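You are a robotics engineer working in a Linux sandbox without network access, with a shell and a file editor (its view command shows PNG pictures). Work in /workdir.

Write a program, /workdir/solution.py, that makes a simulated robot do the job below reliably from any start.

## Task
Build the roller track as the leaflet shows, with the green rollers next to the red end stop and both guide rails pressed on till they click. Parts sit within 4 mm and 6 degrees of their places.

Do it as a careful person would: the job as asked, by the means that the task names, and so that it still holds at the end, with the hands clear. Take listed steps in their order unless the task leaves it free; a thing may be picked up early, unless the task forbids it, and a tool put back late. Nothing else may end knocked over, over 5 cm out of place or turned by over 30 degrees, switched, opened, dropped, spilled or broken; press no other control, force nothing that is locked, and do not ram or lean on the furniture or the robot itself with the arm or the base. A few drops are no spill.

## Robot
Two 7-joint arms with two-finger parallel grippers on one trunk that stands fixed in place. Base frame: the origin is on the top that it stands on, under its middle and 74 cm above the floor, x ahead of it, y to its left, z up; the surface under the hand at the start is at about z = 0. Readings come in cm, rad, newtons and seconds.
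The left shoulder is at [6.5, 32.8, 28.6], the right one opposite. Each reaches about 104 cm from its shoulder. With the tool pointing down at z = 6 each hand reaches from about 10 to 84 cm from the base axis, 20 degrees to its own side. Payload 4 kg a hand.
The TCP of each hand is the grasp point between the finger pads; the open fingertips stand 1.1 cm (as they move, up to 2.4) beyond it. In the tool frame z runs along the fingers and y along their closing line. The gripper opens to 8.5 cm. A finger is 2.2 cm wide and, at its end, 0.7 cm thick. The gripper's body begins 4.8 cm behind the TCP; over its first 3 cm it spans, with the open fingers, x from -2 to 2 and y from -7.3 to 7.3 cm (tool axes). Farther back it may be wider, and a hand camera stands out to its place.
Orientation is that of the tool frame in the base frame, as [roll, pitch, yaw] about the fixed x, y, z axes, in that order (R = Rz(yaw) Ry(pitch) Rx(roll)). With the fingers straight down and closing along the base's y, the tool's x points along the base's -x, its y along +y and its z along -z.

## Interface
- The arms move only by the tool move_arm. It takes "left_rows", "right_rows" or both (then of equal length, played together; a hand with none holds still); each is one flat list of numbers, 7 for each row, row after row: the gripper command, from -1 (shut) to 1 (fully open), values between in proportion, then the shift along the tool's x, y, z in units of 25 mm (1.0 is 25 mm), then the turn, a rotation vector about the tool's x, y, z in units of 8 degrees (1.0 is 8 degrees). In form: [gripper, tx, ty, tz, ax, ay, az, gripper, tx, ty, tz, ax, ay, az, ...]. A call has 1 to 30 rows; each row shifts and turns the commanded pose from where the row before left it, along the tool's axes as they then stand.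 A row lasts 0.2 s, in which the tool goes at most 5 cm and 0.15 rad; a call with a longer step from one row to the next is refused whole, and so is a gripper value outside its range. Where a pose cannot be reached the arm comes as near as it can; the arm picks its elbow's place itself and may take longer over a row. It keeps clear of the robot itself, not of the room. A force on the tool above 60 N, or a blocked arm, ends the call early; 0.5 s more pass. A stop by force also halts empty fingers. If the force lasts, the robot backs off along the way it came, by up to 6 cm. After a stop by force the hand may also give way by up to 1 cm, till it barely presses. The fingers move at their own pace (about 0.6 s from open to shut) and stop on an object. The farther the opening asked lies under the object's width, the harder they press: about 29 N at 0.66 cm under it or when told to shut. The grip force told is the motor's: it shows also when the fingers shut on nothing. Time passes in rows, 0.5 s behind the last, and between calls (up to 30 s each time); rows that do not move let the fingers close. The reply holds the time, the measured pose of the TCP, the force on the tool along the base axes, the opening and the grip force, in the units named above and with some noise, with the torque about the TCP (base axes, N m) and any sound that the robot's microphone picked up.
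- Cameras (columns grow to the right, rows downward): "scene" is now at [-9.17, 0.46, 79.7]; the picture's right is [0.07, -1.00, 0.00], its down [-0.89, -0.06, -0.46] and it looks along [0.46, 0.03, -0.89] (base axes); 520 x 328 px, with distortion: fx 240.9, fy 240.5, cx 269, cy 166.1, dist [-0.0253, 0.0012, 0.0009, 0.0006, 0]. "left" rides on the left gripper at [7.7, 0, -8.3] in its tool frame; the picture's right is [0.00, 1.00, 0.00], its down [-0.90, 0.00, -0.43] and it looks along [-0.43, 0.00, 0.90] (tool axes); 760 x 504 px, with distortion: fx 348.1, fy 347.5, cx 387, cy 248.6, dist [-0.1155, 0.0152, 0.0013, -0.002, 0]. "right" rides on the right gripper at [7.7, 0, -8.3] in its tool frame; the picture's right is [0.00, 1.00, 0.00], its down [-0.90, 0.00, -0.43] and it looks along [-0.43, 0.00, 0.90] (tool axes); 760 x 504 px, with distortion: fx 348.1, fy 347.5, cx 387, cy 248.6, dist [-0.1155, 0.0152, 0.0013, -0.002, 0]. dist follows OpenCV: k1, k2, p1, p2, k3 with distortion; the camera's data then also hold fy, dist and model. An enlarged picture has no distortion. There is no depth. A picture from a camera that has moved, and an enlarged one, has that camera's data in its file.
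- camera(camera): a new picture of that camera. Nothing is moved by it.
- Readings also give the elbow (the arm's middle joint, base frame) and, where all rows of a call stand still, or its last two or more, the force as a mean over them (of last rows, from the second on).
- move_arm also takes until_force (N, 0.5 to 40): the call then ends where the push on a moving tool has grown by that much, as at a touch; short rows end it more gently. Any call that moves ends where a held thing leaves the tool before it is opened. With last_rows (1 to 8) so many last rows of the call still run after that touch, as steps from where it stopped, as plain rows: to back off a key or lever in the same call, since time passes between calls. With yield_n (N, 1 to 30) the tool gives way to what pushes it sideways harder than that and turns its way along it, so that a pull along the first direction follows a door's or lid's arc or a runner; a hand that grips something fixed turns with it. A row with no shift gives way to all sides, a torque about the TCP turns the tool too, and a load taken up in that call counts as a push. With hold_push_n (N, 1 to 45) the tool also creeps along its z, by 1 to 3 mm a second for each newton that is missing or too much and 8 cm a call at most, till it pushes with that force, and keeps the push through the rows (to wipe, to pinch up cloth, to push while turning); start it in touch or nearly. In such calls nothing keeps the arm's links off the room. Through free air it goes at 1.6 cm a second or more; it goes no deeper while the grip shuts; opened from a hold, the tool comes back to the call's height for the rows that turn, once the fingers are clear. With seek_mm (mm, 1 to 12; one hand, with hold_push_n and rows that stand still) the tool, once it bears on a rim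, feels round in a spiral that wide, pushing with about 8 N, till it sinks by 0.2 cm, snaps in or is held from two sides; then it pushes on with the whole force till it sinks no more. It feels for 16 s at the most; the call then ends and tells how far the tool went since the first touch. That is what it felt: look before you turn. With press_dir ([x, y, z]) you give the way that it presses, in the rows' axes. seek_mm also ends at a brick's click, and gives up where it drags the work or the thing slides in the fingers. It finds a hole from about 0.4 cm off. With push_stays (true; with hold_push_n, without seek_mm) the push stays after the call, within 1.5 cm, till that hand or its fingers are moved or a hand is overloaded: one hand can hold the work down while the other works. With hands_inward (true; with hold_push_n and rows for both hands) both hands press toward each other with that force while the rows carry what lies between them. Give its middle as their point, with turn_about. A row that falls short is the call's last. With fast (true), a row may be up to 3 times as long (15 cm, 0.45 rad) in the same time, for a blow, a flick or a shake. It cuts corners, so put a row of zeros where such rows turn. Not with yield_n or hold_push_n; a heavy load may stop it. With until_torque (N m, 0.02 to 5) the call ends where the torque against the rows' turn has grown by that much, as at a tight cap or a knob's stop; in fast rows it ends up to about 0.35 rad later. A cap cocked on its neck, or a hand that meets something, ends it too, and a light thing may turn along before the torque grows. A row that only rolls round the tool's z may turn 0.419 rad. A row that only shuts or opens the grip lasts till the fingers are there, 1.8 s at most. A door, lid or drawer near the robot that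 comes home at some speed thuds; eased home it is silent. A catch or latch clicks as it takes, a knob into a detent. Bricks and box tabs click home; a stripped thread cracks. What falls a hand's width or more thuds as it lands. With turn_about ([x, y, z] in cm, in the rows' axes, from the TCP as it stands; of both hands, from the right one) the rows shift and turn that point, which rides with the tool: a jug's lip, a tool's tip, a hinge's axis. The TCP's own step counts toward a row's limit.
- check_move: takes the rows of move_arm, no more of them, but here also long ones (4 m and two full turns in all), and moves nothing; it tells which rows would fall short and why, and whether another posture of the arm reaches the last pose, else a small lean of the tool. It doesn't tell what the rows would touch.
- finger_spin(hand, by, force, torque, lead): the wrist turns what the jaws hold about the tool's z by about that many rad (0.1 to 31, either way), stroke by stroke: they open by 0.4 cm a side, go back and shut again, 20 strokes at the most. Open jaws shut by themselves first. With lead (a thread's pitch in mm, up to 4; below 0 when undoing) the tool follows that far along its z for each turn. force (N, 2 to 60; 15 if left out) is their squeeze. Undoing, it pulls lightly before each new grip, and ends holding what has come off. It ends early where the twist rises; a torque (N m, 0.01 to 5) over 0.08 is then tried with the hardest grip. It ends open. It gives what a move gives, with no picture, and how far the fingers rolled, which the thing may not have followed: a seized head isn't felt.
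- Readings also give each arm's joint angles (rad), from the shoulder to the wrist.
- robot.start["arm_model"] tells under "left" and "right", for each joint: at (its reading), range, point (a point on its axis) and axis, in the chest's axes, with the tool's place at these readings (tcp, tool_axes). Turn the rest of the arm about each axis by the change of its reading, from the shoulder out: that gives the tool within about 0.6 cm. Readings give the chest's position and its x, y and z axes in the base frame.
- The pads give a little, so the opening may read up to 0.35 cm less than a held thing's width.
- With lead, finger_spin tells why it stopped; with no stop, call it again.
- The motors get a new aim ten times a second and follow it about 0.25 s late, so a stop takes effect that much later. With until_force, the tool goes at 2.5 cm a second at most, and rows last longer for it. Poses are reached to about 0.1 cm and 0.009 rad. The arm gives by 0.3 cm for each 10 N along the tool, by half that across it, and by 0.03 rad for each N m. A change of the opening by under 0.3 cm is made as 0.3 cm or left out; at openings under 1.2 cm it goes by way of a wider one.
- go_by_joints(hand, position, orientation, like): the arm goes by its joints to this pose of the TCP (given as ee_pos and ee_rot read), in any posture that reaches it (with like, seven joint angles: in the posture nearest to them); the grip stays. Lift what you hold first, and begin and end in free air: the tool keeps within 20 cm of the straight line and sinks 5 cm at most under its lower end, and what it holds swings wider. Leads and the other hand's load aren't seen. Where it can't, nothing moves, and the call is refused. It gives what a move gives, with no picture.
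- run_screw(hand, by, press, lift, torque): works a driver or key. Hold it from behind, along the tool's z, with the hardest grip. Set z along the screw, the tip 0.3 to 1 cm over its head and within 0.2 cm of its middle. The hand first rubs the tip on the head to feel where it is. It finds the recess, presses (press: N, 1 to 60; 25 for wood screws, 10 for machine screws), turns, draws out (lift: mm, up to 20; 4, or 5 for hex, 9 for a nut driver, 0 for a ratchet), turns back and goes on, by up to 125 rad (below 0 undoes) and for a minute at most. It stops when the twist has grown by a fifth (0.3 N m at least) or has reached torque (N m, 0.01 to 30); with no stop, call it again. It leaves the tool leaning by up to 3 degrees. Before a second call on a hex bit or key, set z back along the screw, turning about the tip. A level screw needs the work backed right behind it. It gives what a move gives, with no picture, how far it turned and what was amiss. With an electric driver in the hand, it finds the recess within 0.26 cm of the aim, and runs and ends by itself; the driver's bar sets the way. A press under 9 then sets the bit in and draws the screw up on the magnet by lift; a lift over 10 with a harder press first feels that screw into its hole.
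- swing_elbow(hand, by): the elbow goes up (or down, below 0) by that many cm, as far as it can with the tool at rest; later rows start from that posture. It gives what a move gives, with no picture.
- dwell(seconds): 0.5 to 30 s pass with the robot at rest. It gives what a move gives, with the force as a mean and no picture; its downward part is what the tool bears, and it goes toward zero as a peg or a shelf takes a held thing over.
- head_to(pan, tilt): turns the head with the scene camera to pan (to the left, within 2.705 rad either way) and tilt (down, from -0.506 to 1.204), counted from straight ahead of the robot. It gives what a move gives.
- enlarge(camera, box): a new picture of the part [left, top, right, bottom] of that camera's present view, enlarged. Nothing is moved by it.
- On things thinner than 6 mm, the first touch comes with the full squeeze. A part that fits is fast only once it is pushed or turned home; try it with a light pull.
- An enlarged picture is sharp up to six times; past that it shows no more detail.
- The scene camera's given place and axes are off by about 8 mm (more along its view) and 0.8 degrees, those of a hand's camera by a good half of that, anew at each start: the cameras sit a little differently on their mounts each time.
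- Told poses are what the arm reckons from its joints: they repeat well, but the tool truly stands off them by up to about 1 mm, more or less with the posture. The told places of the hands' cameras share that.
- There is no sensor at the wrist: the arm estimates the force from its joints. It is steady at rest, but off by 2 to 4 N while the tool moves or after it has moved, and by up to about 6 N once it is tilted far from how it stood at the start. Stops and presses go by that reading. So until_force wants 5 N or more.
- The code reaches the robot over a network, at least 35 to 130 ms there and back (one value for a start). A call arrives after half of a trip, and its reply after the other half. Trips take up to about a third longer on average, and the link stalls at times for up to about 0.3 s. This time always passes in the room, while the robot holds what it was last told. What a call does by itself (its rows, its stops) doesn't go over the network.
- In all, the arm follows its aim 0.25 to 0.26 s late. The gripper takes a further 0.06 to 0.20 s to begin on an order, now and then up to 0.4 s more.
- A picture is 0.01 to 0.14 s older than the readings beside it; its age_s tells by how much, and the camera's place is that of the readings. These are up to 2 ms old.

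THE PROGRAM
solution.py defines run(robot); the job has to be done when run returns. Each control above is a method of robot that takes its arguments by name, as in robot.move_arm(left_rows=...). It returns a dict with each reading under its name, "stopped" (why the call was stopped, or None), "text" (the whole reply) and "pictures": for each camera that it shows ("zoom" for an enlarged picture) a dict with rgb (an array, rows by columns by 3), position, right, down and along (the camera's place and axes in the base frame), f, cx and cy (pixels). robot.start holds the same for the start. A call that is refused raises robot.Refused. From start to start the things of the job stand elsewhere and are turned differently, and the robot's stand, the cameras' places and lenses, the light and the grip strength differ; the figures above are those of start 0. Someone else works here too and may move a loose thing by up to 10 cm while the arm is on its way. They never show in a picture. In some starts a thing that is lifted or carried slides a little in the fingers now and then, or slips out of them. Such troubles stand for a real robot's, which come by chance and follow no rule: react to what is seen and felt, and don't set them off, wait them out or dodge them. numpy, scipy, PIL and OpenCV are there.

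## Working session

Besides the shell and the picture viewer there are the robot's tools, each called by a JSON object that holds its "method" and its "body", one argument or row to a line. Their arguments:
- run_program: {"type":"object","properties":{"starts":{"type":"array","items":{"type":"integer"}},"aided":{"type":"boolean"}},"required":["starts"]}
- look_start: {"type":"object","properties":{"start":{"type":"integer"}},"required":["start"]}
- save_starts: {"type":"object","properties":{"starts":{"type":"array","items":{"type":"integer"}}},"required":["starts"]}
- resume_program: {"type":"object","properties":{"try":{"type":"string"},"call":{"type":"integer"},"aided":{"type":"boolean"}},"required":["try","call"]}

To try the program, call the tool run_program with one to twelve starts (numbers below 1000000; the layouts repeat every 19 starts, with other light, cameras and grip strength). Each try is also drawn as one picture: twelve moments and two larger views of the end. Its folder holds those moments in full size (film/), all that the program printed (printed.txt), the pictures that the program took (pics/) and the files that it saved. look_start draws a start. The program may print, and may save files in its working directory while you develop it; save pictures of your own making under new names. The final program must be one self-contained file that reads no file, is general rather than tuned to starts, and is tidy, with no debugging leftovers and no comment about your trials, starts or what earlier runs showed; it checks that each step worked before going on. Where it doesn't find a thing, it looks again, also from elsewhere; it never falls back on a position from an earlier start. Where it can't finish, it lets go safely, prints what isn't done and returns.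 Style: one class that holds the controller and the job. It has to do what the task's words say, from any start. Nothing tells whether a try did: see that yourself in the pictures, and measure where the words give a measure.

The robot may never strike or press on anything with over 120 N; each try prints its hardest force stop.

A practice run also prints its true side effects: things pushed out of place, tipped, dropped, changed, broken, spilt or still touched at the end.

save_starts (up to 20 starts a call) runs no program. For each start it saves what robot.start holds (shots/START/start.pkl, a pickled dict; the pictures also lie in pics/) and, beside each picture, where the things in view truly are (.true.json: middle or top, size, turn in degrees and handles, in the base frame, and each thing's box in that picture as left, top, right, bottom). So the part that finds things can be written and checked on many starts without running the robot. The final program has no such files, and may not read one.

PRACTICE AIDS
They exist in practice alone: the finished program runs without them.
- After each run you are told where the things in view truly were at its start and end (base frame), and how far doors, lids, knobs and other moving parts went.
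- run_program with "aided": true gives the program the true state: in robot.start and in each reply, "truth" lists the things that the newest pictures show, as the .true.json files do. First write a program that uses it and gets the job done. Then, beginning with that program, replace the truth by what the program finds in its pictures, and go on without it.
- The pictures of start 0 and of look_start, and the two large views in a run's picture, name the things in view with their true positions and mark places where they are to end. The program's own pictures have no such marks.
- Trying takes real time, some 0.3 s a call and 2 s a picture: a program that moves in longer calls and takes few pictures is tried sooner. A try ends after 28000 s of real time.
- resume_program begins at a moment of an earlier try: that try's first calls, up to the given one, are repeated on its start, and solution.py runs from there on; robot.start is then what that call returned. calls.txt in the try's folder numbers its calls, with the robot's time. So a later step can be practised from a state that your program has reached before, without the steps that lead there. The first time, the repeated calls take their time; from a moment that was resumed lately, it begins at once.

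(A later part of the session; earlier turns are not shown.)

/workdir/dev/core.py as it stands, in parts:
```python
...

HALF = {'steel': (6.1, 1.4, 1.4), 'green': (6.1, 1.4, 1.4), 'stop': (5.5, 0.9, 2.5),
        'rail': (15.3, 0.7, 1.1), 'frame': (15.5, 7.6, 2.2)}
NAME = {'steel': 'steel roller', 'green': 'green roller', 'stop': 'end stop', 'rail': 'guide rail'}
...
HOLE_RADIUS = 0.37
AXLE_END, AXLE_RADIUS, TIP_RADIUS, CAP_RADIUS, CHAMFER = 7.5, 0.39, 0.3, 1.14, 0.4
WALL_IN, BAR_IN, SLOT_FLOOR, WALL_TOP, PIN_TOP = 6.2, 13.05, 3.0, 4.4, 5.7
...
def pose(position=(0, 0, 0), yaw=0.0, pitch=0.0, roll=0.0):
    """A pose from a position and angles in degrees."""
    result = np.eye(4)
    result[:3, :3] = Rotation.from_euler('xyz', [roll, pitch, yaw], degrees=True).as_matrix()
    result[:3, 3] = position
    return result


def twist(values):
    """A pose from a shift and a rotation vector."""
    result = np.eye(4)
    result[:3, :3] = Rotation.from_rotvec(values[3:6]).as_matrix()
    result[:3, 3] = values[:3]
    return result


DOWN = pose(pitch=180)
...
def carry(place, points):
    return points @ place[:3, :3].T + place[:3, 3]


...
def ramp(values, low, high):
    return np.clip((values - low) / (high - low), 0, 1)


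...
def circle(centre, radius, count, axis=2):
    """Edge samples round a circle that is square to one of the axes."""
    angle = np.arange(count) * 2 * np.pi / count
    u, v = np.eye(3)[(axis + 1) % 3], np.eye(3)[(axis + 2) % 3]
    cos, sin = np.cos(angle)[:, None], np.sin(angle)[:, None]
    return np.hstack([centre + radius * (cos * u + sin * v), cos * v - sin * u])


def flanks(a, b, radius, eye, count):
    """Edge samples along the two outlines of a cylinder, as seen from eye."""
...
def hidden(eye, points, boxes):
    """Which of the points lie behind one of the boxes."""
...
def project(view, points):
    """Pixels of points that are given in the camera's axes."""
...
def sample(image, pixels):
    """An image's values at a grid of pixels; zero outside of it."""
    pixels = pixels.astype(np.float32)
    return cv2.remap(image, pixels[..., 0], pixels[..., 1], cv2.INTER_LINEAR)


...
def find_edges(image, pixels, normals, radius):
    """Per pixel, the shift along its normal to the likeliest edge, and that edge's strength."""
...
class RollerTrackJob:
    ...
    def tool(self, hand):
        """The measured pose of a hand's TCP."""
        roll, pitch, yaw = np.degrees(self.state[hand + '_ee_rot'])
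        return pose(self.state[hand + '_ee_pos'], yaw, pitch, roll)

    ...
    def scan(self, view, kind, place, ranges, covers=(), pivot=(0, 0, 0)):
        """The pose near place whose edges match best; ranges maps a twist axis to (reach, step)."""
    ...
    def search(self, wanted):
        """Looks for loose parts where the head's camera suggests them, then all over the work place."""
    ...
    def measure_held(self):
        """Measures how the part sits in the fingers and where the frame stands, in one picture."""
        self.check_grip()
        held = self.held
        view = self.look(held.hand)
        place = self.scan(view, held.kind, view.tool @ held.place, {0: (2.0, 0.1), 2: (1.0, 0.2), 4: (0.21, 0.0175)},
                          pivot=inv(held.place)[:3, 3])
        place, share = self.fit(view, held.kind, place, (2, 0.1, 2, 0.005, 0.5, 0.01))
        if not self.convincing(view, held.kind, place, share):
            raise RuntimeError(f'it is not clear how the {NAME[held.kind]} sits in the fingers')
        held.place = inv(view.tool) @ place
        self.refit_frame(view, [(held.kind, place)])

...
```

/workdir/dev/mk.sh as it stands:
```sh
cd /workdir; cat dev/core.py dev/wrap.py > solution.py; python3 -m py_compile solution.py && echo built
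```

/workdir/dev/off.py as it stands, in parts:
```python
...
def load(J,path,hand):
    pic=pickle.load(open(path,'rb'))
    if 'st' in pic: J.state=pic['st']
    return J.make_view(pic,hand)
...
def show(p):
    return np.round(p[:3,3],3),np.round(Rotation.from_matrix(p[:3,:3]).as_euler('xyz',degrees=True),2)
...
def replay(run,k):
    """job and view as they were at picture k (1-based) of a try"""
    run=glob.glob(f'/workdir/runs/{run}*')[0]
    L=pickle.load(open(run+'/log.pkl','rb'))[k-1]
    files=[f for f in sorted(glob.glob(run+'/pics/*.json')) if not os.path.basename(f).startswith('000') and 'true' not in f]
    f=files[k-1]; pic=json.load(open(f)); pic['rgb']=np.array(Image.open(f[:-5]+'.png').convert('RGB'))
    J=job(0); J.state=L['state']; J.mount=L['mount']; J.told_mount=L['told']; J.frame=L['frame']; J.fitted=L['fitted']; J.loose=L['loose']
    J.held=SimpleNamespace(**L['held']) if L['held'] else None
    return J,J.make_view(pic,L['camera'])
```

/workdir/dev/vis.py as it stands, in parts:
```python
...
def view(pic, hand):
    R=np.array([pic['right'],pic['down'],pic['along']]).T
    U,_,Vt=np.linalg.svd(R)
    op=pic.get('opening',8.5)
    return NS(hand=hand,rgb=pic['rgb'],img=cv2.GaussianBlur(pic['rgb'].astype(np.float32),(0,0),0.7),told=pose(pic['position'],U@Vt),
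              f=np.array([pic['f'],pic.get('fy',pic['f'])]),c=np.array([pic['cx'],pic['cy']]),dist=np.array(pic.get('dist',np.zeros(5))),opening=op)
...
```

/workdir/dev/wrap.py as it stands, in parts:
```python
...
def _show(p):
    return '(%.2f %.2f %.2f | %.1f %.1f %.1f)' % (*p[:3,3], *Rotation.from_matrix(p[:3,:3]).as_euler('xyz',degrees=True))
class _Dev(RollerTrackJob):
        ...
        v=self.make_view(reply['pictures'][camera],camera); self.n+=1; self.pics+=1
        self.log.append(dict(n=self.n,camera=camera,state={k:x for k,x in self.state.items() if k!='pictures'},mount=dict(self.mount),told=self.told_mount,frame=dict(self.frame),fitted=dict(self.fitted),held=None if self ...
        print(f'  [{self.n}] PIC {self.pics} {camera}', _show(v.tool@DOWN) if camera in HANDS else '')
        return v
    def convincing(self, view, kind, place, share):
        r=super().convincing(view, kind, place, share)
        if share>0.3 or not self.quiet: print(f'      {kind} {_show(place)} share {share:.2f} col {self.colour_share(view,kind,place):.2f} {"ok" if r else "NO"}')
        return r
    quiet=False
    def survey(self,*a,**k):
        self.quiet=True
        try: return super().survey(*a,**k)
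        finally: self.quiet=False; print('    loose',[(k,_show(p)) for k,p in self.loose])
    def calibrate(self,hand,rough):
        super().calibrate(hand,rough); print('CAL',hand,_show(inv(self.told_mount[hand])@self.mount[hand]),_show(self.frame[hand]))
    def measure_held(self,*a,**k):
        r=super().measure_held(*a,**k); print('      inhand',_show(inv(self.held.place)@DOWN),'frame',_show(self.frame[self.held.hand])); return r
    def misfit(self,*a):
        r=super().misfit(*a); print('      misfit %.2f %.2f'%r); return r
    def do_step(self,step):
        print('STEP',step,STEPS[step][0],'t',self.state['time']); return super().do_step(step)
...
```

{"method": "run_program", "body": {
  "starts": [0],
  "aided": true
}}

```text
start 0: the program ran to its end; ended at 418 s after 293 calls; force stops 0; side effects: none; picture: runs/012_start0/film.png
truly, at the start (base frame, cm): steel roller middle [32.5, 35.0, 2.6], turned 0.0 degrees; steel roller middle [44.5, 35.0, 2.6], turned 0.0 degrees; steel roller middle [32.5, -29.5, 2.6], turned 0.0 degrees; steel roller middle [44.5, -29.5, 2.6], turned 0.0 degrees; green brake roller middle [38.5, 35.0, 2.6], turned 0.0 degrees; green brake roller middle [38.5, -29.5, 2.6], turned 0.0 degrees; end stop middle [26.5, 35.0, 3.7], turned 0.0 degrees; guide rail middle [33.5, -14.5, 2.3], turned 0.0 degrees; guide rail middle [33.5, -18.9, 2.3], turned 0.0 degrees; track frame middle [32.5, 15.0, 4.1], turned 0.0 degrees; leaflet middle [59.9, 8.0, 13.3], turned -90.0 degrees; brown work board middle [32.5, 5.0, 0.9], turned -90.0 degrees
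truly, at the end (base frame, cm): steel roller middle [34.6, 14.7, 4.6], turned 0.0 degrees; steel roller middle [30.2, 14.7, 4.6], turned 0.0 degrees; steel roller middle [25.8, 15.0, 4.6], turned 0.0 degrees; steel roller middle [21.5, 14.9, 4.6], turned 0.0 degrees; green brake roller middle [39.0, 14.8, 4.6], turned 0.0 degrees; green brake roller middle [43.5, 14.8, 4.6], turned 0.0 degrees; end stop middle [46.7, 14.8, 6.7], turned 0.0 degrees; guide rail middle [32.5, 21.8, 6.7], turned 0.0 degrees; guide rail middle [32.5, 8.0, 6.7], turned 0.0 degrees; orange t-shirt middle [60.2, -33.3, 4.0], its own corners (two of the hem, then the upper outer ends) [[55.8, -34.0, 0.6], [60.3, -34.0, 0.5], [65.8, -40.9, 0.5], [58.6, -22.3, 0.5]], the middle of its top edge [64.8, -31.6, 0.6], 19% lying open; white clothes tub middle [60.3, -32.5, 3.8], turned -89.0 degrees; bundle of card pads middle [60.6, 57.0, 1.4], turned -87.0 degrees; track frame middle [32.5, 14.9, 4.1], turned 0.0 degrees; leaflet middle [59.9, 8.0, 13.3], turned -90.0 degrees
j=[53, 39, -4, 94, -9, 52, 129] TOUCH
      TRUTH guide rail (32.5, 8.0, 6.8) 0 0 (30.6, 1.4, 2.2)
  [276] PIC 72 right (26.57 8.07 8.78 | 0.1 12.5 -0.1)
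      rail (32.43 8.04 6.95 | -0.0 -0.8 0.0) share 1.00 col 0.94 ok
      inhand (-5.83 0.04 1.92 | 0.1 13.4 -0.1) frame (32.43 14.89 1.23 | 0.1 0.0 0.1)
      misfit 0.05 0.49
  [279] PIC 73 right (26.58 8.02 14.99 | 0.1 13.0 -0.1)
      misfit 0.09 0.20
      rail (32.46 8.06 6.89 | 0.1 -0.1 0.1) share 1.10 col 0.96 ok
  [280] t=393.9 go_by_joints right (32.52 7.99 15.25 | 0.1 -0.1 0.2) F[0.8, 0.5, 1.0] o=2.11 g=0.1 j=[56, 32, 0, 91, 0, 55, 122]
  [283] t=398.1 move_arm right (32.47 7.95 10.31 | 0.1 -0.1 0.2) F[0.7, -2.9, 1.4] o=0.0 g=19.1 j=[55, 36, -1, 94, 1, 48, 121] TOUCH
  [284] t=401.1 move_arm right (32.45 7.95 10.21 | 0.2 -0.1 0.2) F[-4.8, -10.5, 31.8] o=0.0 g=19.2 j=[55, 37, -2, 95, 1, 47, 121] heard: snap
  [287] t=408.1 go_by_joints right (32.43 14.86 22.28 | 0.0 0.1 -89.7) F[2.0, 0.3, 0.0] o=0.0 g=21.4 j=[60, 35, 0, 71, 0, 72, 29]
  [289] PIC 74 right (32.43 14.77 22.30 | -0.1 0.0 -89.7)
      misfit 0.13 0.11
      steel (21.45 14.78 4.68 | 0.0 0.2 90.2) share 0.87 col 0.92 ok
      misfit 0.17 -0.00
      steel (25.77 14.77 4.60 | 0.0 -0.1 90.0) share 0.96 col 0.89 ok
      misfit 0.26 0.06
      steel (30.20 14.62 4.63 | 0.0 0.2 90.2) share 0.98 col 0.87 ok
      misfit 0.27 0.05
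      steel (34.58 14.62 4.60 | 0.0 0.3 90.0) share 1.10 col 0.88 ok
      misfit 0.15 0.21
      green (38.97 14.75 4.74 | 0.0 0.5 89.9) share 0.77 col 1.00 ok
      misfit 0.15 0.18
      green (43.43 14.81 4.70 | 0.0 0.5 89.9) share 0.95 col 1.00 ok
      misfit 0.09 -0.07
      stop (46.75 14.81 6.65 | -0.2 -0.2 90.2) share 1.07 col 1.00 ok
      misfit 0.05 0.07
      rail (32.37 21.79 6.73 | -0.3 -0.3 0.1) share 1.07 col 1.00 ok
      misfit 0.02 0.01
      rail (32.43 7.97 6.72 | 0.1 -0.0 0.1) share 1.10 col 0.93 ok
  [290] t=411.9 go_by_joints right (34.32 0.08 23.18 | 0.0 0.2 -89.7) F[1.4, 0.0, 0.0] o=8.52 g=0.0 j=[48, 21, -1, 94, 0, 63, 40]
  [291] t=413.6 go_by_joints right (36.20 -14.59 24.12 | 0.0 0.2 -89.7) F[1.7, 1.1, 0.2] o=8.52 g=0.1 j=[32, 10, 1, 107, 0, 61, 59]
  [292] t=415.7 go_by_joints right (38.13 -29.34 25.07 | 0.0 0.1 -90.1) F[0.0, -1.1, -0.5] o=8.52 g=0.1 j=[9, 5, 3, 111, 0, 62, 84]
  [293] t=417.7 go_by_joints right (40.01 -44.03 25.97 | 0.0 0.1 -90.1) F[2.8, -0.9, 2.5] o=8.52 g=0.0 j=[-16, 9, 2, 104, 0, 65, 108]
The roller track is built.
calls 293 pics 74 t 417.7 cpu 27 maxelb 35.69
```

View /workdir/runs/012_start0/film.png

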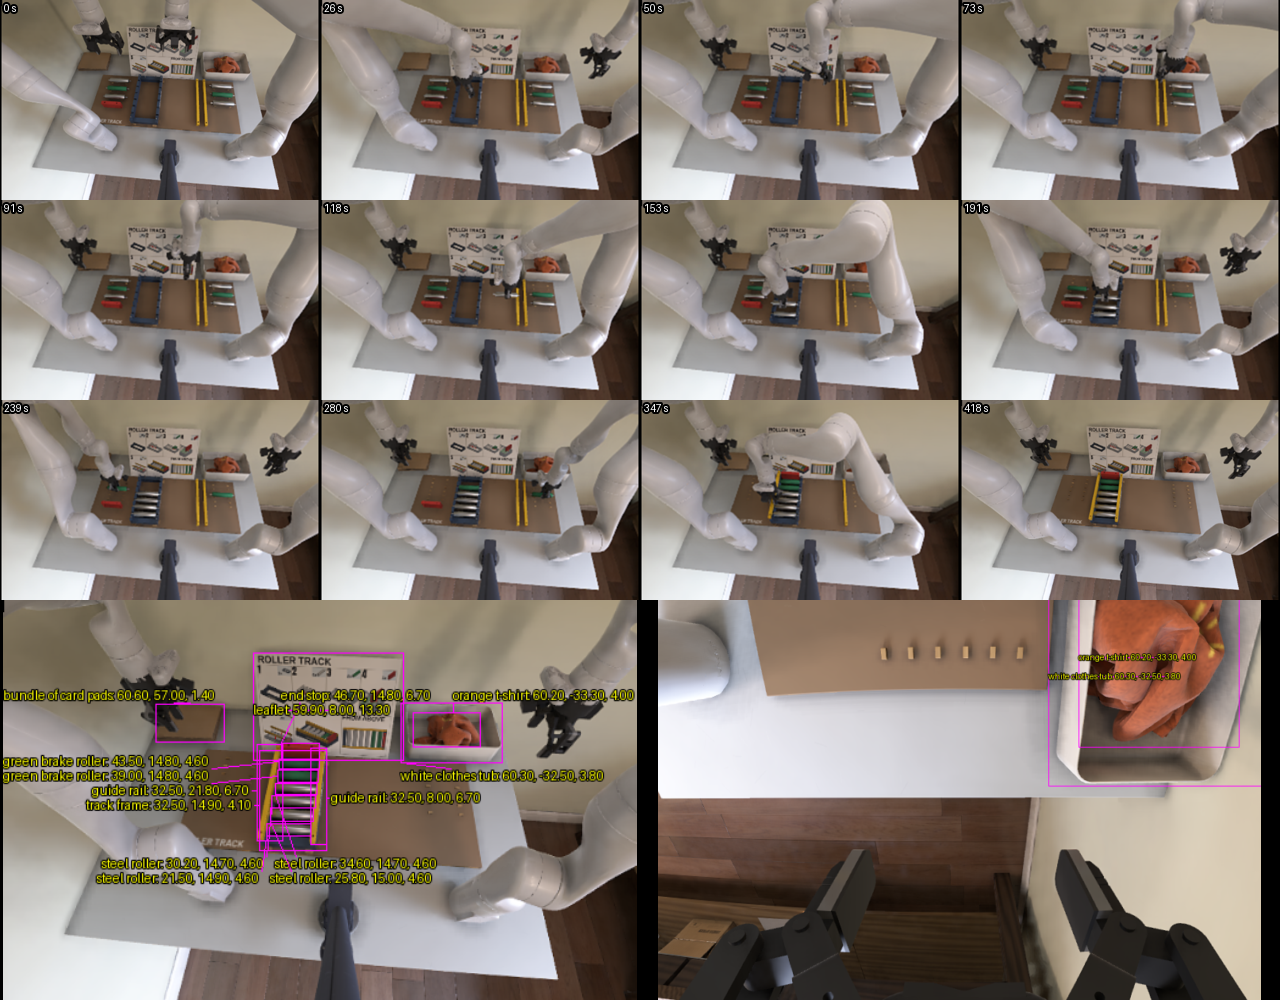

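```bash
cd /workdir; grep -v go_by_joints runs/012_start0/printed.txt | cut -c1-170 | awk '/STEP 4/{p=1} p' | head -230
```

```text
STEP 4 green t 225.4
  take left green (38.56 34.99 2.61 | 0.0 -0.0 89.8) grip (0.00 0.00 1.50 | 0.0 -0.0 0.0) open 4.199999999999999 cost 2.2
  [146] t=231.2 move_arm left (38.57 34.99 11.58 | -0.1 -0.2 89.8) F[1.2, 0.7, 0.1] o=3.43 g=0.1 j=[-4, 19, 0, 124, 0, 35, 92]
  [148] PIC 39 left (38.53 34.91 11.52 | 0.0 -0.2 89.8)
      green (38.55 35.01 2.59 | 0.0 0.0 89.8) share 0.71 col 1.00 ok
  [150] t=237.1 move_arm left (38.50 34.99 4.08 | -0.1 -0.2 89.8) F[0.3, 0.1, 0.6] o=4.15 g=0.0 j=[-4, 31, 0, 128, 1, 19, 91]
  [151] PIC 40 left (38.46 34.89 4.05 | 0.1 -0.2 89.8)
      green (38.54 35.01 2.59 | 0.0 0.1 89.9) share 1.00 col 1.00 ok
      TRUTH green brake roller (38.9, 14.9, 9.1) 0 0 (2.7, 14.8, 2.7)
  [156] PIC 41 left (38.94 14.80 10.60 | -0.0 -0.2 89.8)
      green (38.98 14.91 9.11 | 0.2 0.2 89.8) share 0.97 col 1.00 ok
      inhand (-0.12 0.05 1.50 | -0.2 -0.4 -0.1) frame (32.48 14.84 1.23 | -0.1 -0.1 0.1)
      TRUTH green brake roller (38.9, 14.7, 7.9) 0 0 (2.7, 14.8, 2.7)
  [158] PIC 42 left (38.90 14.61 9.40 | -0.1 -0.2 89.8)
      green (38.94 14.73 7.88 | 0.1 0.1 89.8) share 0.97 col 1.00 ok
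      inhand (-0.13 0.05 1.51 | -0.2 -0.3 -0.1) frame (32.46 14.83 1.22 | -0.1 -0.1 0.1)
      misfit 0.02 0.02
  [159] t=247.0 move_arm left (38.97 14.76 8.11 | 0.0 0.1 89.8) F[1.3, -0.2, -2.5] o=2.71 g=28.9 j=[27, 29, -1, 117, 0, 33, 60] TOUCH
      TRUTH green brake roller (39.0, 14.8, 6.6) 0 0 (2.7, 14.8, 2.7)
  [160] PIC 43 left (38.96 14.68 8.06 | 0.1 0.1 89.8)
      green (39.00 14.79 6.56 | 0.3 0.3 89.9) share 1.00 col 1.00 ok
      inhand (-0.13 0.04 1.50 | -0.2 -0.3 -0.1) frame (32.46 14.82 1.23 | -0.1 -0.1 0.2)
      misfit 0.06 2.03
  [164] PIC 44 left (38.95 14.66 9.40 | 0.1 0.1 90.3)
      green (38.99 14.77 7.89 | 0.3 0.4 90.3) share 1.00 col 1.00 ok
      inhand (-0.13 0.05 1.50 | -0.2 -0.3 -0.1) frame (32.46 14.83 1.24 | -0.1 -0.1 0.1)
      misfit 0.02 -0.00
  [165] t=252.2 move_arm left (38.87 14.76 8.07 | -0.0 0.2 90.3) F[1.6, -0.1, -1.4] o=2.71 g=29.1 j=[27, 29, -1, 117, 0, 33, 59] TOUCH
  [166] PIC 45 left (38.86 14.69 8.04 | 0.2 0.2 90.3)
      green (38.90 14.80 6.54 | 0.4 0.5 90.4) share 0.97 col 1.00 ok
      inhand (-0.13 0.05 1.50 | -0.2 -0.3 -0.1) frame (32.44 14.84 1.25 | -0.2 -0.0 0.2)
      misfit 0.10 2.00
  [171] PIC 46 left (39.00 14.71 9.37 | 0.1 0.2 90.4)
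      green (39.04 14.82 7.88 | 0.3 0.6 90.4) share 1.00 col 1.00 ok
      inhand (-0.12 0.04 1.49 | -0.2 -0.4 -0.0) frame (32.48 14.85 1.24 | -0.2 -0.0 0.1)
      misfit 0.05 0.03
  [172] t=259.7 move_arm left (39.09 14.80 6.13 | -0.1 -0.2 90.4) F[1.3, 0.2, 0.7] o=2.71 g=28.4 j=[27, 31, -1, 118, 1, 29, 59] TOUCH
      TRUTH green brake roller (39.1, 14.8, 4.6) 0 0 (2.7, 14.8, 2.7)
  [173] PIC 47 left (39.07 14.71 6.12 | 0.1 -0.2 90.3)
      green (39.11 14.83 4.64 | 0.3 0.3 90.4) share 0.91 col 1.00 ok
      inhand (-0.13 0.05 1.48 | -0.2 -0.4 -0.1) frame (32.48 14.84 1.24 | -0.2 -0.0 0.1)
      misfit 0.17 0.06
  [176] PIC 48 left (39.09 14.86 14.99 | 0.0 -0.1 90.3)
      misfit 0.12 0.02
      green (39.10 14.85 4.61 | -0.0 0.0 90.4) share 0.99 col 1.00 ok
STEP 5 green t 262.9
  take right green (38.45 -29.64 2.61 | 0.0 -0.0 -90.0) grip (0.00 0.00 1.50 | 0.0 -0.0 0.0) open 4.199999999999999 cost 3.7
  [182] t=272.8 move_arm right (38.47 -29.65 11.56 | -0.0 0.1 -90.1) F[1.0, -2.2, 1.2] o=3.43 g=0.1 j=[4, 19, 0, 124, 0, 35, 83]
  [184] PIC 49 right (38.44 -29.72 11.57 | -0.1 0.0 -90.1)
      green (38.46 -29.62 2.59 | -0.0 0.0 -89.9) share 0.84 col 1.00 ok
  [186] t=278.4 move_arm right (38.46 -29.64 4.03 | -0.1 0.1 -90.1) F[1.6, -2.1, 0.5] o=4.15 g=0.1 j=[4, 31, 0, 128, 1, 20, 83]
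  [187] PIC 50 right (38.43 -29.73 4.03 | -0.2 0.0 -90.1)
      green (38.45 -29.63 2.56 | -0.0 0.1 -89.9) share 1.00 col 0.76 ok
      TRUTH green brake roller (43.4, 15.1, 9.1) 0 0 (2.7, 14.8, 2.7)
  [193] PIC 51 right (43.36 14.90 10.58 | -0.1 0.0 -90.1)
      green (43.32 15.00 9.08 | -0.1 -0.0 -89.9) share 0.97 col 0.79 ok
      inhand (0.10 0.04 1.50 | -0.0 0.0 -0.2) frame (32.40 14.88 1.25 | 0.1 0.0 0.3)
      TRUTH green brake roller (43.3, 15.0, 7.9) 0 0 (2.7, 14.8, 2.7)
  [195] PIC 52 right (43.30 14.75 9.43 | -0.1 0.0 -90.1)
      green (43.26 14.84 7.93 | -0.1 -0.1 -89.9) share 1.00 col 0.77 ok
      inhand (0.10 0.04 1.50 | -0.0 0.1 -0.2) frame (32.42 14.88 1.22 | 0.1 0.0 0.3)
      misfit 0.02 0.03
  [196] t=291.9 move_arm right (43.46 14.85 6.10 | 0.1 0.1 -89.9) F[4.7, 1.6, -2.6] o=2.71 g=29.0 j=[51, 53, 0, 67, 0, 58, 37] TOUCH
      TRUTH green brake roller (43.4, 14.9, 4.6) 0 0 (2.7, 14.8, 2.7)
  [197] PIC 53 right (43.42 14.74 6.10 | 0.0 0.1 -89.9)
      green (43.39 14.84 4.65 | 0.1 0.4 -89.7) share 1.00 col 0.75 ok
      inhand (0.10 0.03 1.46 | -0.0 -0.3 -0.2) frame (32.44 14.90 1.20 | 0.1 0.1 0.3)
      misfit 0.10 0.13
      TRUTH green brake roller (39.0, 14.8, 4.6) 0 28 (2.7, 14.8, 2.7)
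      TRUTH green brake roller (43.5, 14.8, 4.6) 0 34 (2.7, 14.8, 2.7)
  [200] PIC 54 right (43.33 14.80 15.26 | 0.0 0.2 -89.9)
      misfit 0.22 0.15
      green (43.43 14.78 4.68 | 0.1 0.2 90.1) share 0.97 col 1.00 ok
STEP 6 stop t 295.2
  take right stop (26.51 34.90 3.68 | -0.0 0.0 -90.2) grip (0.00 0.00 2.70 | 0.0 22.0 0.0) open 3.2 cost 9.8
  [203] t=299.3 move_arm right (26.53 34.92 13.82 | -0.0 22.0 -90.2) F[-0.5, 0.4, 1.5] o=3.43 g=0.0 j=[68, 48, -1, 66, -8, 43, 24]
  [205] PIC 55 right (26.50 34.83 13.80 | -0.0 21.9 -90.2)
      stop (26.45 34.95 3.68 | -0.0 0.0 -89.9) share 1.00 col 0.91 ok
  [209] t=306.8 move_arm right (26.37 34.86 6.44 | -0.0 21.9 -90.2) F[0.5, -1.6, 0.7] o=3.17 g=0.1 j=[68, 54, -3, 70, -8, 34, 26]
  [210] PIC 56 right (26.37 34.78 6.39 | -0.1 21.9 -90.2)
      stop (26.46 34.97 3.69 | -0.0 0.0 -89.9) share 1.00 col 0.77 ok
      TRUTH end stop (46.7, 15.0, 11.1) 0 1 (1.8, 11.0, 5.0)
  [215] PIC 57 right (46.65 14.81 13.84 | -0.1 21.9 -90.2)
      stop (46.62 15.28 10.59 | -0.1 6.2 -89.4) share 0.61 col 0.57 ok
      inhand (0.11 0.02 3.29 | 0.1 15.7 -0.7) frame (32.41 14.84 1.22 | 0.1 0.1 0.1)
      TRUTH end stop (46.8, 14.6, 10.7) 0 6 (1.8, 11.0, 5.0)
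  [217] PIC 58 right (46.72 14.69 13.40 | -0.1 15.6 -90.7)
      stop (46.66 14.56 10.68 | -0.1 -6.6 -90.4) share 1.00 col 0.50 ok
      inhand (0.18 0.06 2.71 | -0.0 22.3 -0.2) frame (32.35 14.87 1.24 | 0.1 0.1 0.1)
      misfit 0.30 0.97
      TRUTH end stop (46.7, 14.8, 10.0) 0 1 (1.8, 11.0, 5.0)
  [219] PIC 59 right (46.72 14.61 12.78 | -0.2 22.3 -90.2)
      stop (46.65 14.78 10.06 | -0.1 -0.1 -89.9) share 0.98 col 0.62 ok
      inhand (0.18 0.06 2.72 | -0.0 22.4 -0.2) frame (32.39 14.79 1.22 | 0.1 0.1 0.1)
      misfit 0.08 0.01
  [220] t=319.4 move_arm right (46.70 14.69 9.45 | -0.1 22.3 -90.2) F[0.8, 1.9, 1.7] o=1.8 g=29.1 j=[38, 45, -4, 83, -22, 37, 64] TOUCH
      TRUTH end stop (46.7, 14.8, 6.7) 0 0 (1.8, 11.0, 5.0)
  [221] PIC 60 right (46.70 14.58 9.45 | -0.1 22.3 -90.2)
      stop (46.65 14.76 6.74 | -0.1 -0.3 -89.9) share 0.98 col 0.66 ok
      inhand (0.20 0.05 2.71 | -0.0 22.6 -0.2) frame (32.42 14.82 1.25 | 0.1 0.1 0.1)
      misfit 0.08 0.03
  [224] PIC 61 right (46.66 14.60 15.01 | -0.1 22.2 -90.1)
      misfit 0.06 0.01
      stop (46.67 14.81 6.71 | 0.1 -0.7 90.1) share 1.10 col 0.93 ok
STEP 7 rail t 321.9
  take right rail (33.46 -14.58 2.29 | -0.0 0.0 0.2) grip (-5.80 0.00 2.00 | 0.0 12.0 0.0) open 2.8 cost 5.9
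  [228] t=331.0 move_arm right (27.65 -14.60 11.75 | 0.0 12.1 0.1) F[0.8, 0.3, 1.0] o=2.52 g=0.0 j=[33, 21, 0, 123, -9, 45, 154]
  [230] PIC 62 right (27.68 -14.58 11.75 | -0.1 12.0 0.1)
      rail (33.46 -14.51 2.30 | -0.0 -0.0 0.1) share 1.00 col 0.96 ok
  [232] t=337.0 move_arm right (27.60 -14.53 4.23 | 0.0 12.1 0.1) F[1.8, -0.2, 1.5] o=2.81 g=0.1 j=[32, 32, -1, 127, -11, 30, 157]
  [233] PIC 63 right (27.59 -14.51 4.23 | -0.1 12.1 0.1)
      rail (33.41 -14.54 2.29 | -0.0 -0.1 0.1) share 1.00 col 0.94 ok
      TRUTH guide rail (32.5, 21.7, 11.2) 0 0 (30.6, 1.4, 2.2)
  [239] PIC 64 right (26.57 21.75 13.12 | -0.1 12.2 0.1)
      rail (32.40 21.72 11.24 | -0.2 -0.7 0.2) share 1.00 col 0.94 ok
      inhand (-5.80 0.04 1.94 | 0.1 12.9 -0.0) frame (32.42 14.91 1.24 | 0.1 0.1 0.1)
      TRUTH guide rail (32.5, 21.9, 8.6) 0 1 (30.6, 1.4, 2.2)
  [245] PIC 65 right (26.66 21.88 10.68 | 0.3 13.0 0.2)
      rail (32.46 21.87 8.70 | 0.2 0.3 0.2) share 1.00 col 0.94 ok
      inhand (-5.81 0.04 1.94 | 0.1 12.7 -0.1) frame (32.43 14.92 1.23 | 0.1 0.1 0.1)
      misfit 0.01 0.03
  [246] t=352.3 move_arm right (26.59 21.82 8.79 | 0.1 12.3 -0.0) F[0.4, -0.6, 0.4] o=1.39 g=28.7 j=[62, 52, -2, 65, -9, 67, 120] TOUCH
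      TRUTH guide rail (32.5, 21.8, 6.8) 0 0 (30.6, 1.4, 2.2)
  [247] PIC 66 right (26.64 21.84 8.78 | 0.1 12.3 0.0)
      rail (32.46 21.81 6.93 | 0.0 -0.8 0.1) share 1.00 col 0.94 ok
      inhand (-5.80 0.04 1.92 | 0.1 13.0 -0.0) frame (32.48 14.93 1.22 | 0.1 0.0 0.1)
      misfit 0.09 0.39
  [250] PIC 67 right (26.65 21.86 15.05 | 0.2 12.8 0.0)
      misfit 0.04 0.18
      rail (32.44 21.83 6.87 | 0.1 -0.1 0.0) share 1.10 col 0.96 ok
  [254] t=360.8 move_arm right (32.42 21.81 10.33 | 0.1 0.0 -0.0) F[2.6, -2.0, 2.1] o=0.0 g=21.8 j=[64, 50, 0, 65, 0, 63, 116] TOUCH
  [255] t=363.8 move_arm right (32.42 21.84 10.20 | 0.2 0.0 0.1) F[-3.4, -11.8, 26.4] o=0.0 g=18.8 j=[64, 50, 0, 65, 0, 63, 116] heard: snap
STEP 8 rail t 365.3
  take right rail (33.40 -18.92 2.30 | 0.1 0.0 0.1) grip (-5.80 0.00 2.00 | 0.0 12.0 0.0) open 2.8 cost 7.3
  [261] t=372.7 move_arm right (27.61 -18.91 11.82 | 0.2 12.1 0.1) F[0.3, -2.1, 0.8] o=0.0 g=21.5 j=[25, 19, 0, 127, -7, 44, 159]
      TRUTH green brake roller (39.0, 14.8, 4.6) 0 30 (2.7, 14.8, 2.7)
  [263] PIC 68 right (27.64 -18.90 11.78 | 0.2 12.1 0.1)
      rail (33.46 -18.91 2.30 | 0.1 0.0 0.1) share 1.00 col 0.96 ok
  [266] t=379.4 move_arm right (27.56 -18.97 4.27 | 0.2 12.1 -0.0) F[-0.4, 1.1, 2.7] o=2.81 g=0.0 j=[20, 31, -7, 130, -4, 28, 156]
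  [267] PIC 69 right (27.60 -18.93 4.24 | 0.2 12.2 0.0)
      rail (33.49 -18.91 2.28 | 0.1 -0.1 0.1) share 1.00 col 0.94 ok
      TRUTH guide rail (32.5, 8.0, 11.2) 0 0 (30.6, 1.4, 2.2)
  [272] PIC 70 right (26.56 8.05 13.12 | 0.1 12.2 0.1)
      rail (32.42 8.03 11.26 | 0.0 -0.7 0.2) share 1.00 col 0.94 ok
      inhand (-5.84 0.04 1.93 | 0.1 12.9 -0.1) frame (32.42 14.92 1.23 | 0.1 0.0 0.1)
      TRUTH guide rail (32.5, 8.0, 8.6) 0 1 (30.6, 1.4, 2.2)
  [274] PIC 71 right (26.62 8.07 10.61 | 0.1 12.8 0.0)
      rail (32.46 8.05 8.72 | -0.0 -0.1 0.2) share 1.00 col 0.94 ok
      inhand (-5.85 0.04 1.91 | 0.1 12.9 -0.1) frame (32.43 14.89 1.23 | 0.1 0.0 0.1)
      misfit 0.04 0.03
  [275] t=389.5 move_arm right (26.57 8.04 8.82 | 0.1 12.5 -0.1) F[4.3, -2.0, -0.7] o=1.39 g=28.8 j=[53, 39, -4, 94, -9, 52, 129] TOUCH
      TRUTH guide rail (32.5, 8.0, 6.8) 0 0 (30.6, 1.4, 2.2)
  [276] PIC 72 right (26.57 8.07 8.78 | 0.1 12.5 -0.1)
      rail (32.43 8.04 6.95 | -0.0 -0.8 0.0) share 1.00 col 0.94 ok
      inhand (-5.83 0.04 1.92 | 0.1 13.4 -0.1) frame (32.43 14.89 1.23 | 0.1 0.0 0.1)
      misfit 0.05 0.49
  [279] PIC 73 right (26.58 8.02 14.99 | 0.1 13.0 -0.1)
      misfit 0.09 0.20
      rail (32.46 8.06 6.89 | 0.1 -0.1 0.1) share 1.10 col 0.96 ok
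  [283] t=398.1 move_arm right (32.47 7.95 10.31 | 0.1 -0.1 0.2) F[0.7, -2.9, 1.4] o=0.0 g=19.1 j=[55, 36, -1, 94, 1, 48, 121] TOUCH
  [284] t=401.1 move_arm right (32.45 7.95 10.21 | 0.2 -0.1 0.2) F[-4.8, -10.5, 31.8] o=0.0 g=19.2 j=[55, 37, -2, 95, 1, 47, 121] heard: snap
  [289] PIC 74 right (32.43 14.77 22.30 | -0.1 0.0 -89.7)
      misfit 0.13 0.11
      steel (21.45 14.78 4.68 | 0.0 0.2 90.2) share 0.87 col 0.92 ok
      misfit 0.17 -0.00
      steel (25.77 14.77 4.60 | 0.0 -0.1 90.0) share 0.96 col 0.89 ok
      misfit 0.26 0.06
      steel (30.20 14.62 4.63 | 0.0 0.2 90.2) share 0.98 col 0.87 ok
      misfit 0.27 0.05
      steel (34.58 14.62 4.60 | 0.0 0.3 90.0) share 1.10 col 0.88 ok
      misfit 0.15 0.21
      green (38.97 14.75 4.74 | 0.0 0.5 89.9) share 0.77 col 1.00 ok
      misfit 0.15 0.18
      green (43.43 14.81 4.70 | 0.0 0.5 89.9) share 0.95 col 1.00 ok
      misfit 0.09 -0.07
      stop (46.75 14.81 6.65 | -0.2 -0.2 90.2) share 1.07 col 1.00 ok
      misfit 0.05 0.07
      rail (32.37 21.79 6.73 | -0.3 -0.3 0.1) share 1.07 col 1.00 ok
      misfit 0.02 0.01
      rail (32.43 7.97 6.72 | 0.1 -0.0 0.1) share 1.10 col 0.93 ok
The roller track is built.
calls 293 pics 74 t 417.7 cpu 27 maxelb 35.69
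```

```bash
cd /workdir/dev; cat > t9.py <<'E'
from off import *
import core,pickle,re
txt=open('/workdir/runs/012_start0/printed.txt').read().split('\n')
# collect (pic, kind, pose)
items=[];k=None
for l in txt:
    m=re.search(r'PIC (\d+) ',l)
    if m: k=int(m.group(1))
    m=re.match(r'\s+(steel|green) \((\S+) (\S+) (\S+) \| (\S+) (\S+) (\S+)\) share (\S+) col \S+ ok',l)
    if m and float(m.group(4))<2.8:
        v=list(map(float,m.groups()[1:])); items.append((k,m.group(1),pose((v[0],v[1],2.55),v[5])))
print(len(items))
def groups(eye,g):
    R,Lc,Rc,Le,Rt,Ra,ch=g
    out=[('body',flanks((0.8-6,0,0),(6-0.8,0,0),R,eye,22))]
    for s in (-1,1):
        near=s*eye[0]>3
        cap=(Lc,Rc) if near else (Lc-ch,R-0.02)
        tip=-1 if s*eye[0]>7.4 else 1
        for nm,x,size,count,side in (('cap' if near else 'farcap',*cap,32,1),('tip' if near else 'fartip',Le,Rt,14,tip)):
            rim=circle((s*x,0,0),size,count,axis=0)
            out.append((nm,rim[side*rim[:,1:3]@eye[1:]>0.3*size*norm(eye[1:])]))
        out.append(('axle',flanks((s*6.2,0,0),(s*7.25,0,0),Ra,eye,5)))
    return np.concatenate([[n]*len(e) for n,e in out]),np.vstack([e for n,e in out])
from scipy.optimize import least_squares
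g0=np.array([1.38,6.05,1.14,7.42,0.3,0.39,0.4])
V={k:replay('012',k) for k in {i[0] for i in items}}
for kind in ('steel','green'):
  its=[i for i in items if i[1]==kind]
  g=g0.copy(); P=[i[2] for i in its]
  for rad in (4,3,2,2):
    data=[]
    for (k,_,_),p in zip(its,P):
        J,v=V[k]; local=inv(v.pose)@p; eye=inv(local)[:3,3]
        names,e=groups(eye,g)
        px=project(v,carry(local,e[:,:3])); al=project(v,carry(local,e[:,:3]+0.02*e[:,3:]))-px
        n=(al/norm(al,axis=1,keepdims=True))[:,::-1]*[1,-1]
        ok=(sample(v.clear,px[None])[0]>0.99)&~((np.abs(e[:,0])>6.15)&hidden(eye,e[:,:3],np.array([[(-6,-1.25,-1.25),(6,1.25,1.25)]])))
        sh,st=find_edges(v.image,px,n,rad)
        data.append((v,p,eye,px+sh[:,None]*n,n*(ok*ramp(st,2,8))[:,None],names))
    def res(x):
        out=[]
        for i,(v,p,eye,t,w,names) in enumerate(data):
            d=x[7+4*i:11+4*i]; local=inv(v.pose)@p@twist([d[0],d[1],d[2],0,0,d[3]])
            e=groups(eye,x[:7])[1]
            out.append(((project(v,carry(local,e[:,:3]))-t)*w).sum(1)); out.append([ ((p@twist([d[0],d[1],d[2],0,0,0]))[2,3]-2.55)/0.01])
        return np.concatenate(out+[(x[:7]-g0)/0.3])
    r=least_squares(res,np.r_[g,np.zeros(4*len(data))],loss='cauchy',f_scale=0.7,max_nfev=6)
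    g=r.x[:7]; P=[p@twist([d[0],d[1],d[2],0,0,d[3]]) for p,d in zip(P,r.x[7:].reshape(-1,4))]
  print(kind,'R,Lc,Rc,Le,Rt,Ra,ch',np.round(g,3))
  for i,p in zip(its,P): print('  ',i[0],V[i[0]][1].camera,np.round(V[i[0]][1].tool[2,3],1),np.round(p[:3,3],2))
E
OMP_NUM_THREADS=1 python3 t9.py
```

```text
18Traceback (most recent call last):
  File "/workdir/dev/t9.py", line 48, in <module>
    r=least_squares(res,np.r_[g,np.zeros(4*len(data))],loss='cauchy',f_scale=0.7,max_nfev=6)
    return func(*args, **kwargs)
    result = trf(vector_fun.fun, vector_fun.jac, x0, f0, J0, lb, ub, ftol, xtol,
                 gtol, max_nfev, x_scale, loss_function, tr_solver,
                 tr_options.copy(), verbose, callback=callback_wrapped)
    return trf_no_bounds(
        fun, jac, x0, f0, J0, ftol, xtol, gtol, max_nfev, x_scale,
        loss_function, tr_solver, tr_options, verbose, callback=callback)
    f_new = fun(x_new)
    self._update_fun()
    ~~~~~~~~~~~~~~~~^^
    self.f = self.fun_wrapped(xp_copy(self.x))
             ~~~~~~~~~~~~~~~~^^^^^^^^^^^^^^^^^
    return np.atleast_1d(self.fun(x))
                         ~~~~~~~~^^^
    return self.f(x, *self.args, **self.kwargs)
           ~~~~~~^^^^^^^^^^^^^^^^^^^^^^^^^^^^^^
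  File "/workdir/dev/t9.py", line 46, in res
    out.append(((project(v,carry(local,e[:,:3]))-t)*w).sum(1)); out.append([ ((p@twist([d[0],d[1],d[2],0,0,0]))[2,3]-2.55)/0.01])
                 ~~~~~~~~~~~~~~~~~~~~~~~~~~~~~~~^~
ValueError: operands could not be broadcast together with shapes (106,2) (100,2) 
```

```bash
cd /workdir/dev; python3 - <<'E'
s=open('t9.py').read()
s=s.replace("out.append((nm,rim[side*rim[:,1:3]@eye[1:]>0.3*size*norm(eye[1:])]))","u=circle((0,0,0),1,count,axis=0); out.append((nm,rim[side*u[:,1:3]@eye[1:]>0.3*norm(eye[1:])]))")
open('t9.py','w').write(s)
E
OMP_NUM_THREADS=1 python3 t9.py
```

```text
18
steel R,Lc,Rc,Le,Rt,Ra,ch [1.405 6.054 1.165 7.337 0.32  0.397 0.269]
   12 left 20.9 [44.56 34.92  2.55]
   12 left 20.9 [32.53 34.95  2.55]
   14 right 21.0 [ 44.45 -29.56   2.55]
   14 right 21.0 [ 32.41 -29.59   2.55]
   15 right 11.6 [ 44.45 -29.59   2.55]
   16 right 4.0 [ 44.47 -29.61   2.55]
   21 right 11.6 [ 32.44 -29.59   2.55]
   22 right 4.1 [ 32.43 -29.59   2.55]
   27 left 11.6 [44.54 34.96  2.55]
   28 left 4.0 [44.53 34.96  2.55]
   33 left 11.5 [32.55 34.96  2.55]
   34 left 4.1 [32.55 34.98  2.55]
green R,Lc,Rc,Le,Rt,Ra,ch [1.405 6.055 1.154 7.335 0.299 0.397 0.296]
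   12 left 20.9 [38.55 34.95  2.55]
   14 right 21.0 [ 38.44 -29.58   2.55]
   39 left 11.5 [38.55 34.97  2.55]
   40 left 4.0 [38.54 34.97  2.55]
   49 right 11.6 [ 38.46 -29.59   2.55]
   50 right 4.0 [ 38.45 -29.59   2.54]
```

```bash
cd /workdir/dev; python3 - <<'E'
s=open('core.py').read()
s=s.replace("7.5, 0.39, 0.3, 1.14, 0.4","7.41, 0.395, 0.3, 1.15, 0.28")
s=s.replace("'steel': (6.1, 1.4, 1.4), 'green': (6.1, 1.4, 1.4)","'steel': (6.02, 1.4, 1.4), 'green': (6.02, 1.4, 1.4)")
old=s[s.index("        place = self.scan(view, held.kind, view.tool @ held.place"):s.index("        held.place = inv(view.tool) @ place")]
new='''        before = view.tool @ held.place
        slid = self.scan(view, held.kind, before, {0: (2.0, 0.1), 2: (1.0, 0.2), 4: (0.21, 0.0175)},
                         pivot=inv(held.place)[:3, 3])
        fits = [self.fit(view, held.kind, guess, (2, 0.1, 2, 0.005, 0.5, 0.01)) for guess in (before, slid)]
        place, share = fits[int(fits[1][1] > fits[0][1] - 0.02)]
        if share < 0.65:
            raise RuntimeError(f'it is not clear how the {NAME[held.kind]} sits in the fingers')
'''
s=s.replace(old,new)
open('core.py','w').write(s)
s=open('wrap.py').read()
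s=s.replace("print('      inhand',_show(inv(self.held.place)@DOWN),","print('      inhand',_show(inv(self.held.place)@DOWN),'at',_show(self.tool(self.held.hand)@self.held.place),'sh',self.shares[-3:],")
s=s.replace("    quiet=False\n","""    quiet=False
    shares=[]
    def fit(self,*a,**k):
        r=super().fit(*a,**k); self.shares=self.shares[-5:]+[round(float(r[1]),2)]; return r
""")
open('wrap.py','w').write(s)
E
cat > t7.py <<'E'
from off import *
import core,pickle,glob,sys
run=sys.argv[1]
L=pickle.load(open(glob.glob(f'/workdir/runs/{run}*')[0]+'/log.pkl','rb'))
for k in range(1,len(L)+1):
    if L[k-1]['held'] is None: continue
    J,v=replay(run,k); h=J.held
    place=J.scan(v,h.kind,v.tool@h.place,{0:(2.0,0.1),2:(1.0,0.2),4:(0.21,0.0175)},pivot=inv(h.place)[:3,3])
    p,sh=J.fit(v,h.kind,place,(2,0.1,2,0.005,0.5,0.01))
    p2,sh2=J.fit(v,h.kind,v.tool@h.place,(2,0.1,2,0.005,0.5,0.01))
    print(k,h.hand,h.kind,*show(inv(p)@v.tool@DOWN),round(sh,2),'|',*show(inv(p2)@v.tool@DOWN),round(sh2,2),show(p)[0])
E
OMP_NUM_THREADS=1 python3 t7.py 012; sh mk.sh
```

```text
17 right steel [0.186 0.034 1.462] [ 0.09 -0.09 -0.08] 0.97 | [0.047 0.033 1.473] [ 0.09 -0.82 -0.08] 0.62 [21.392 15.059  9.098]
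18 right steel [0.186 0.035 1.463] [ 0.09 -0.08 -0.1 ] 0.97 | [0.186 0.034 1.462] [ 0.09 -0.08 -0.1 ] 0.97 [21.507 15.023  7.913]
19 right steel [0.183 0.034 1.462] [ 0.09 -0.08 -0.04] 0.97 | [0.183 0.034 1.463] [ 0.09 -0.07 -0.04] 0.97 [21.484 15.022  4.64 ]
23 right steel [0.184 0.032 1.563] [ 0.09  0.01 -0.26] 0.86 | [0.046 0.029 1.554] [ 0.09 -0.93 -0.24] 0.62 [25.85  15.099  9.101]
24 right steel [0.185 0.032 1.556] [ 0.09 -0.04 -0.24] 0.89 | [0.185 0.032 1.555] [ 0.09 -0.04 -0.24] 0.89 [25.848 14.968  7.851]
25 right steel [0.185 0.033 1.555] [ 0.09  0.05 -0.17] 0.97 | [0.185 0.033 1.555] [ 0.09  0.04 -0.17] 0.97 [25.862 14.999  4.631]
29 left steel [0.059 0.041 1.397] [-0.09 -0.12  0.13] 0.95 | [0.059 0.041 1.397] [-0.09 -0.12  0.13] 0.95 [30.313 14.78   9.139]
30 left steel [0.059 0.042 1.401] [-0.09 -0.08  0.13] 0.89 | [0.057 0.042 1.404] [-0.09 -0.04  0.13] 0.95 [30.276 14.726  7.881]
31 left steel [0.06  0.044 1.384] [-0.09 -0.21  0.07] 0.89 | [0.044 0.044 1.382] [-0.09 -0.33  0.07] 0.59 [30.338 14.699  4.646]
35 left steel [0.06  0.045 1.335] [-0.09 -1.61 -0.19] 0.78 | [0.007 0.045 1.491] [-0.09 -0.34 -0.21] 1.0 [34.667 14.66   9.221]
36 left steel [0.006 0.043 1.495] [-0.09 -0.31 -0.22] 0.95 | [0.005 0.043 1.495] [-0.09 -0.3  -0.22] 0.95 [34.552 14.74   7.834]
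37 left steel [1.000e-03 4.500e-02 1.494e+00] [-0.09 -0.26 -0.2 ] 0.84 | [-0.1    0.044  1.549] [-0.09 -0.33 -0.2 ] 0.81 [34.661 14.693  4.642]
41 left green [-0.035  0.046  1.476] [-0.21 -0.32 -0.07] 1.0 | [-0.035  0.046  1.476] [-0.21 -0.32 -0.07] 1.0 [38.979 14.827  9.128]
42 left green [-0.039  0.047  1.484] [-0.21 -0.27 -0.07] 1.0 | [-0.039  0.047  1.484] [-0.21 -0.27 -0.06] 1.0 [38.944 14.644  7.911]
43 left green [-0.037  0.045  1.475] [-0.21 -0.24 -0.1 ] 1.0 | [-0.037  0.045  1.476] [-0.21 -0.23 -0.1 ] 1.0 [38.997 14.706  6.583]
44 left green [-0.038  0.046  1.48 ] [-0.21 -0.29 -0.07] 1.0 | [-0.038  0.046  1.481] [-0.21 -0.29 -0.06] 1.0 [38.991 14.685  7.918]
45 left green [-0.038  0.046  1.478] [-0.21 -0.26 -0.09] 1.0 | [-0.038  0.046  1.476] [-0.21 -0.27 -0.09] 1.0 [38.898 14.713  6.56 ]
46 left green [-0.035  0.045  1.472] [-0.21 -0.36 -0.06] 1.0 | [-0.035  0.045  1.472] [-0.21 -0.36 -0.06] 1.0 [39.04  14.733  7.902]
47 left green [-0.043  0.048  1.462] [-0.21 -0.36 -0.1 ] 0.92 | [-0.044  0.048  1.465] [-0.21 -0.34 -0.1 ] 0.91 [39.108 14.746  4.653]
51 right green [0.187 0.037 1.475] [-0.03  0.07 -0.16] 0.97 | [0.048 0.035 1.454] [-0.03 -0.93 -0.14] 0.53 [43.318 15.088  9.103]
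52 right green [0.185 0.04  1.48 ] [-0.03  0.16 -0.18] 1.0 | [0.185 0.04  1.481] [-0.03  0.15 -0.18] 1.0 [43.26  14.929  7.953]
53 right green [0.185 0.034 1.436] [-0.03 -0.24 -0.15] 1.0 | [0.185 0.034 1.436] [-0.03 -0.24 -0.15] 1.0 [43.387 14.93   4.668]
57 right stop [0.112 0.019 3.288] [ 0.05 15.68 -0.68] 0.61 | [0.185 0.057 2.731] [-1.000e-02  2.277e+01 -1.900e-01] 0.98 [46.617 15.276 10.586]
58 right stop [0.181 0.057 2.71 ] [-0.04 22.27 -0.2 ] 1.0 | [0.122 0.025 3.169] [ 0.05 15.66 -0.63] 0.55 [46.658 14.558 10.683]
59 right stop [0.179 0.056 2.718] [-0.04 22.43 -0.19] 0.98 | [0.179 0.056 2.718] [-0.04 22.45 -0.19] 1.0 [46.654 14.778 10.058]
60 right stop [0.198 0.047 2.708] [-0.04 22.59 -0.23] 0.98 | [0.2   0.045 2.701] [-0.04 22.75 -0.25] 0.98 [46.653 14.76   6.74 ]
64 right rail [-5.803  0.042  1.945] [ 0.07 12.87 -0.05] 1.0 | [-5.802  0.042  1.944] [ 0.07 12.88 -0.05] 1.0 [32.4   21.725 11.243]
65 right rail [-5.81   0.042  1.944] [ 0.07 12.71 -0.07] 1.0 | [-5.81   0.042  1.944] [ 0.07 12.71 -0.07] 1.0 [32.458 21.865  8.705]
66 right rail [-5.8    0.039  1.924] [ 0.07 13.05 -0.03] 1.0 | [-5.8    0.039  1.924] [ 0.07 13.05 -0.03] 1.0 [32.463 21.812  6.931]
70 right rail [-5.84   0.036  1.927] [ 0.13 12.9  -0.14] 1.0 | [-5.84   0.036  1.927] [ 0.13 12.9  -0.14] 1.0 [32.419  8.033 11.265]
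71 right rail [-5.845  0.036  1.905] [ 0.13 12.93 -0.15] 1.0 | [-5.846  0.036  1.909] [ 0.13 12.9  -0.15] 1.0 [32.464  8.05   8.719]
72 right rail [-5.832  0.037  1.919] [ 0.13 13.37 -0.08] 1.0 | [-5.832  0.037  1.919] [ 0.13 13.37 -0.08] 1.0 [32.434  8.037  6.948]
built
```

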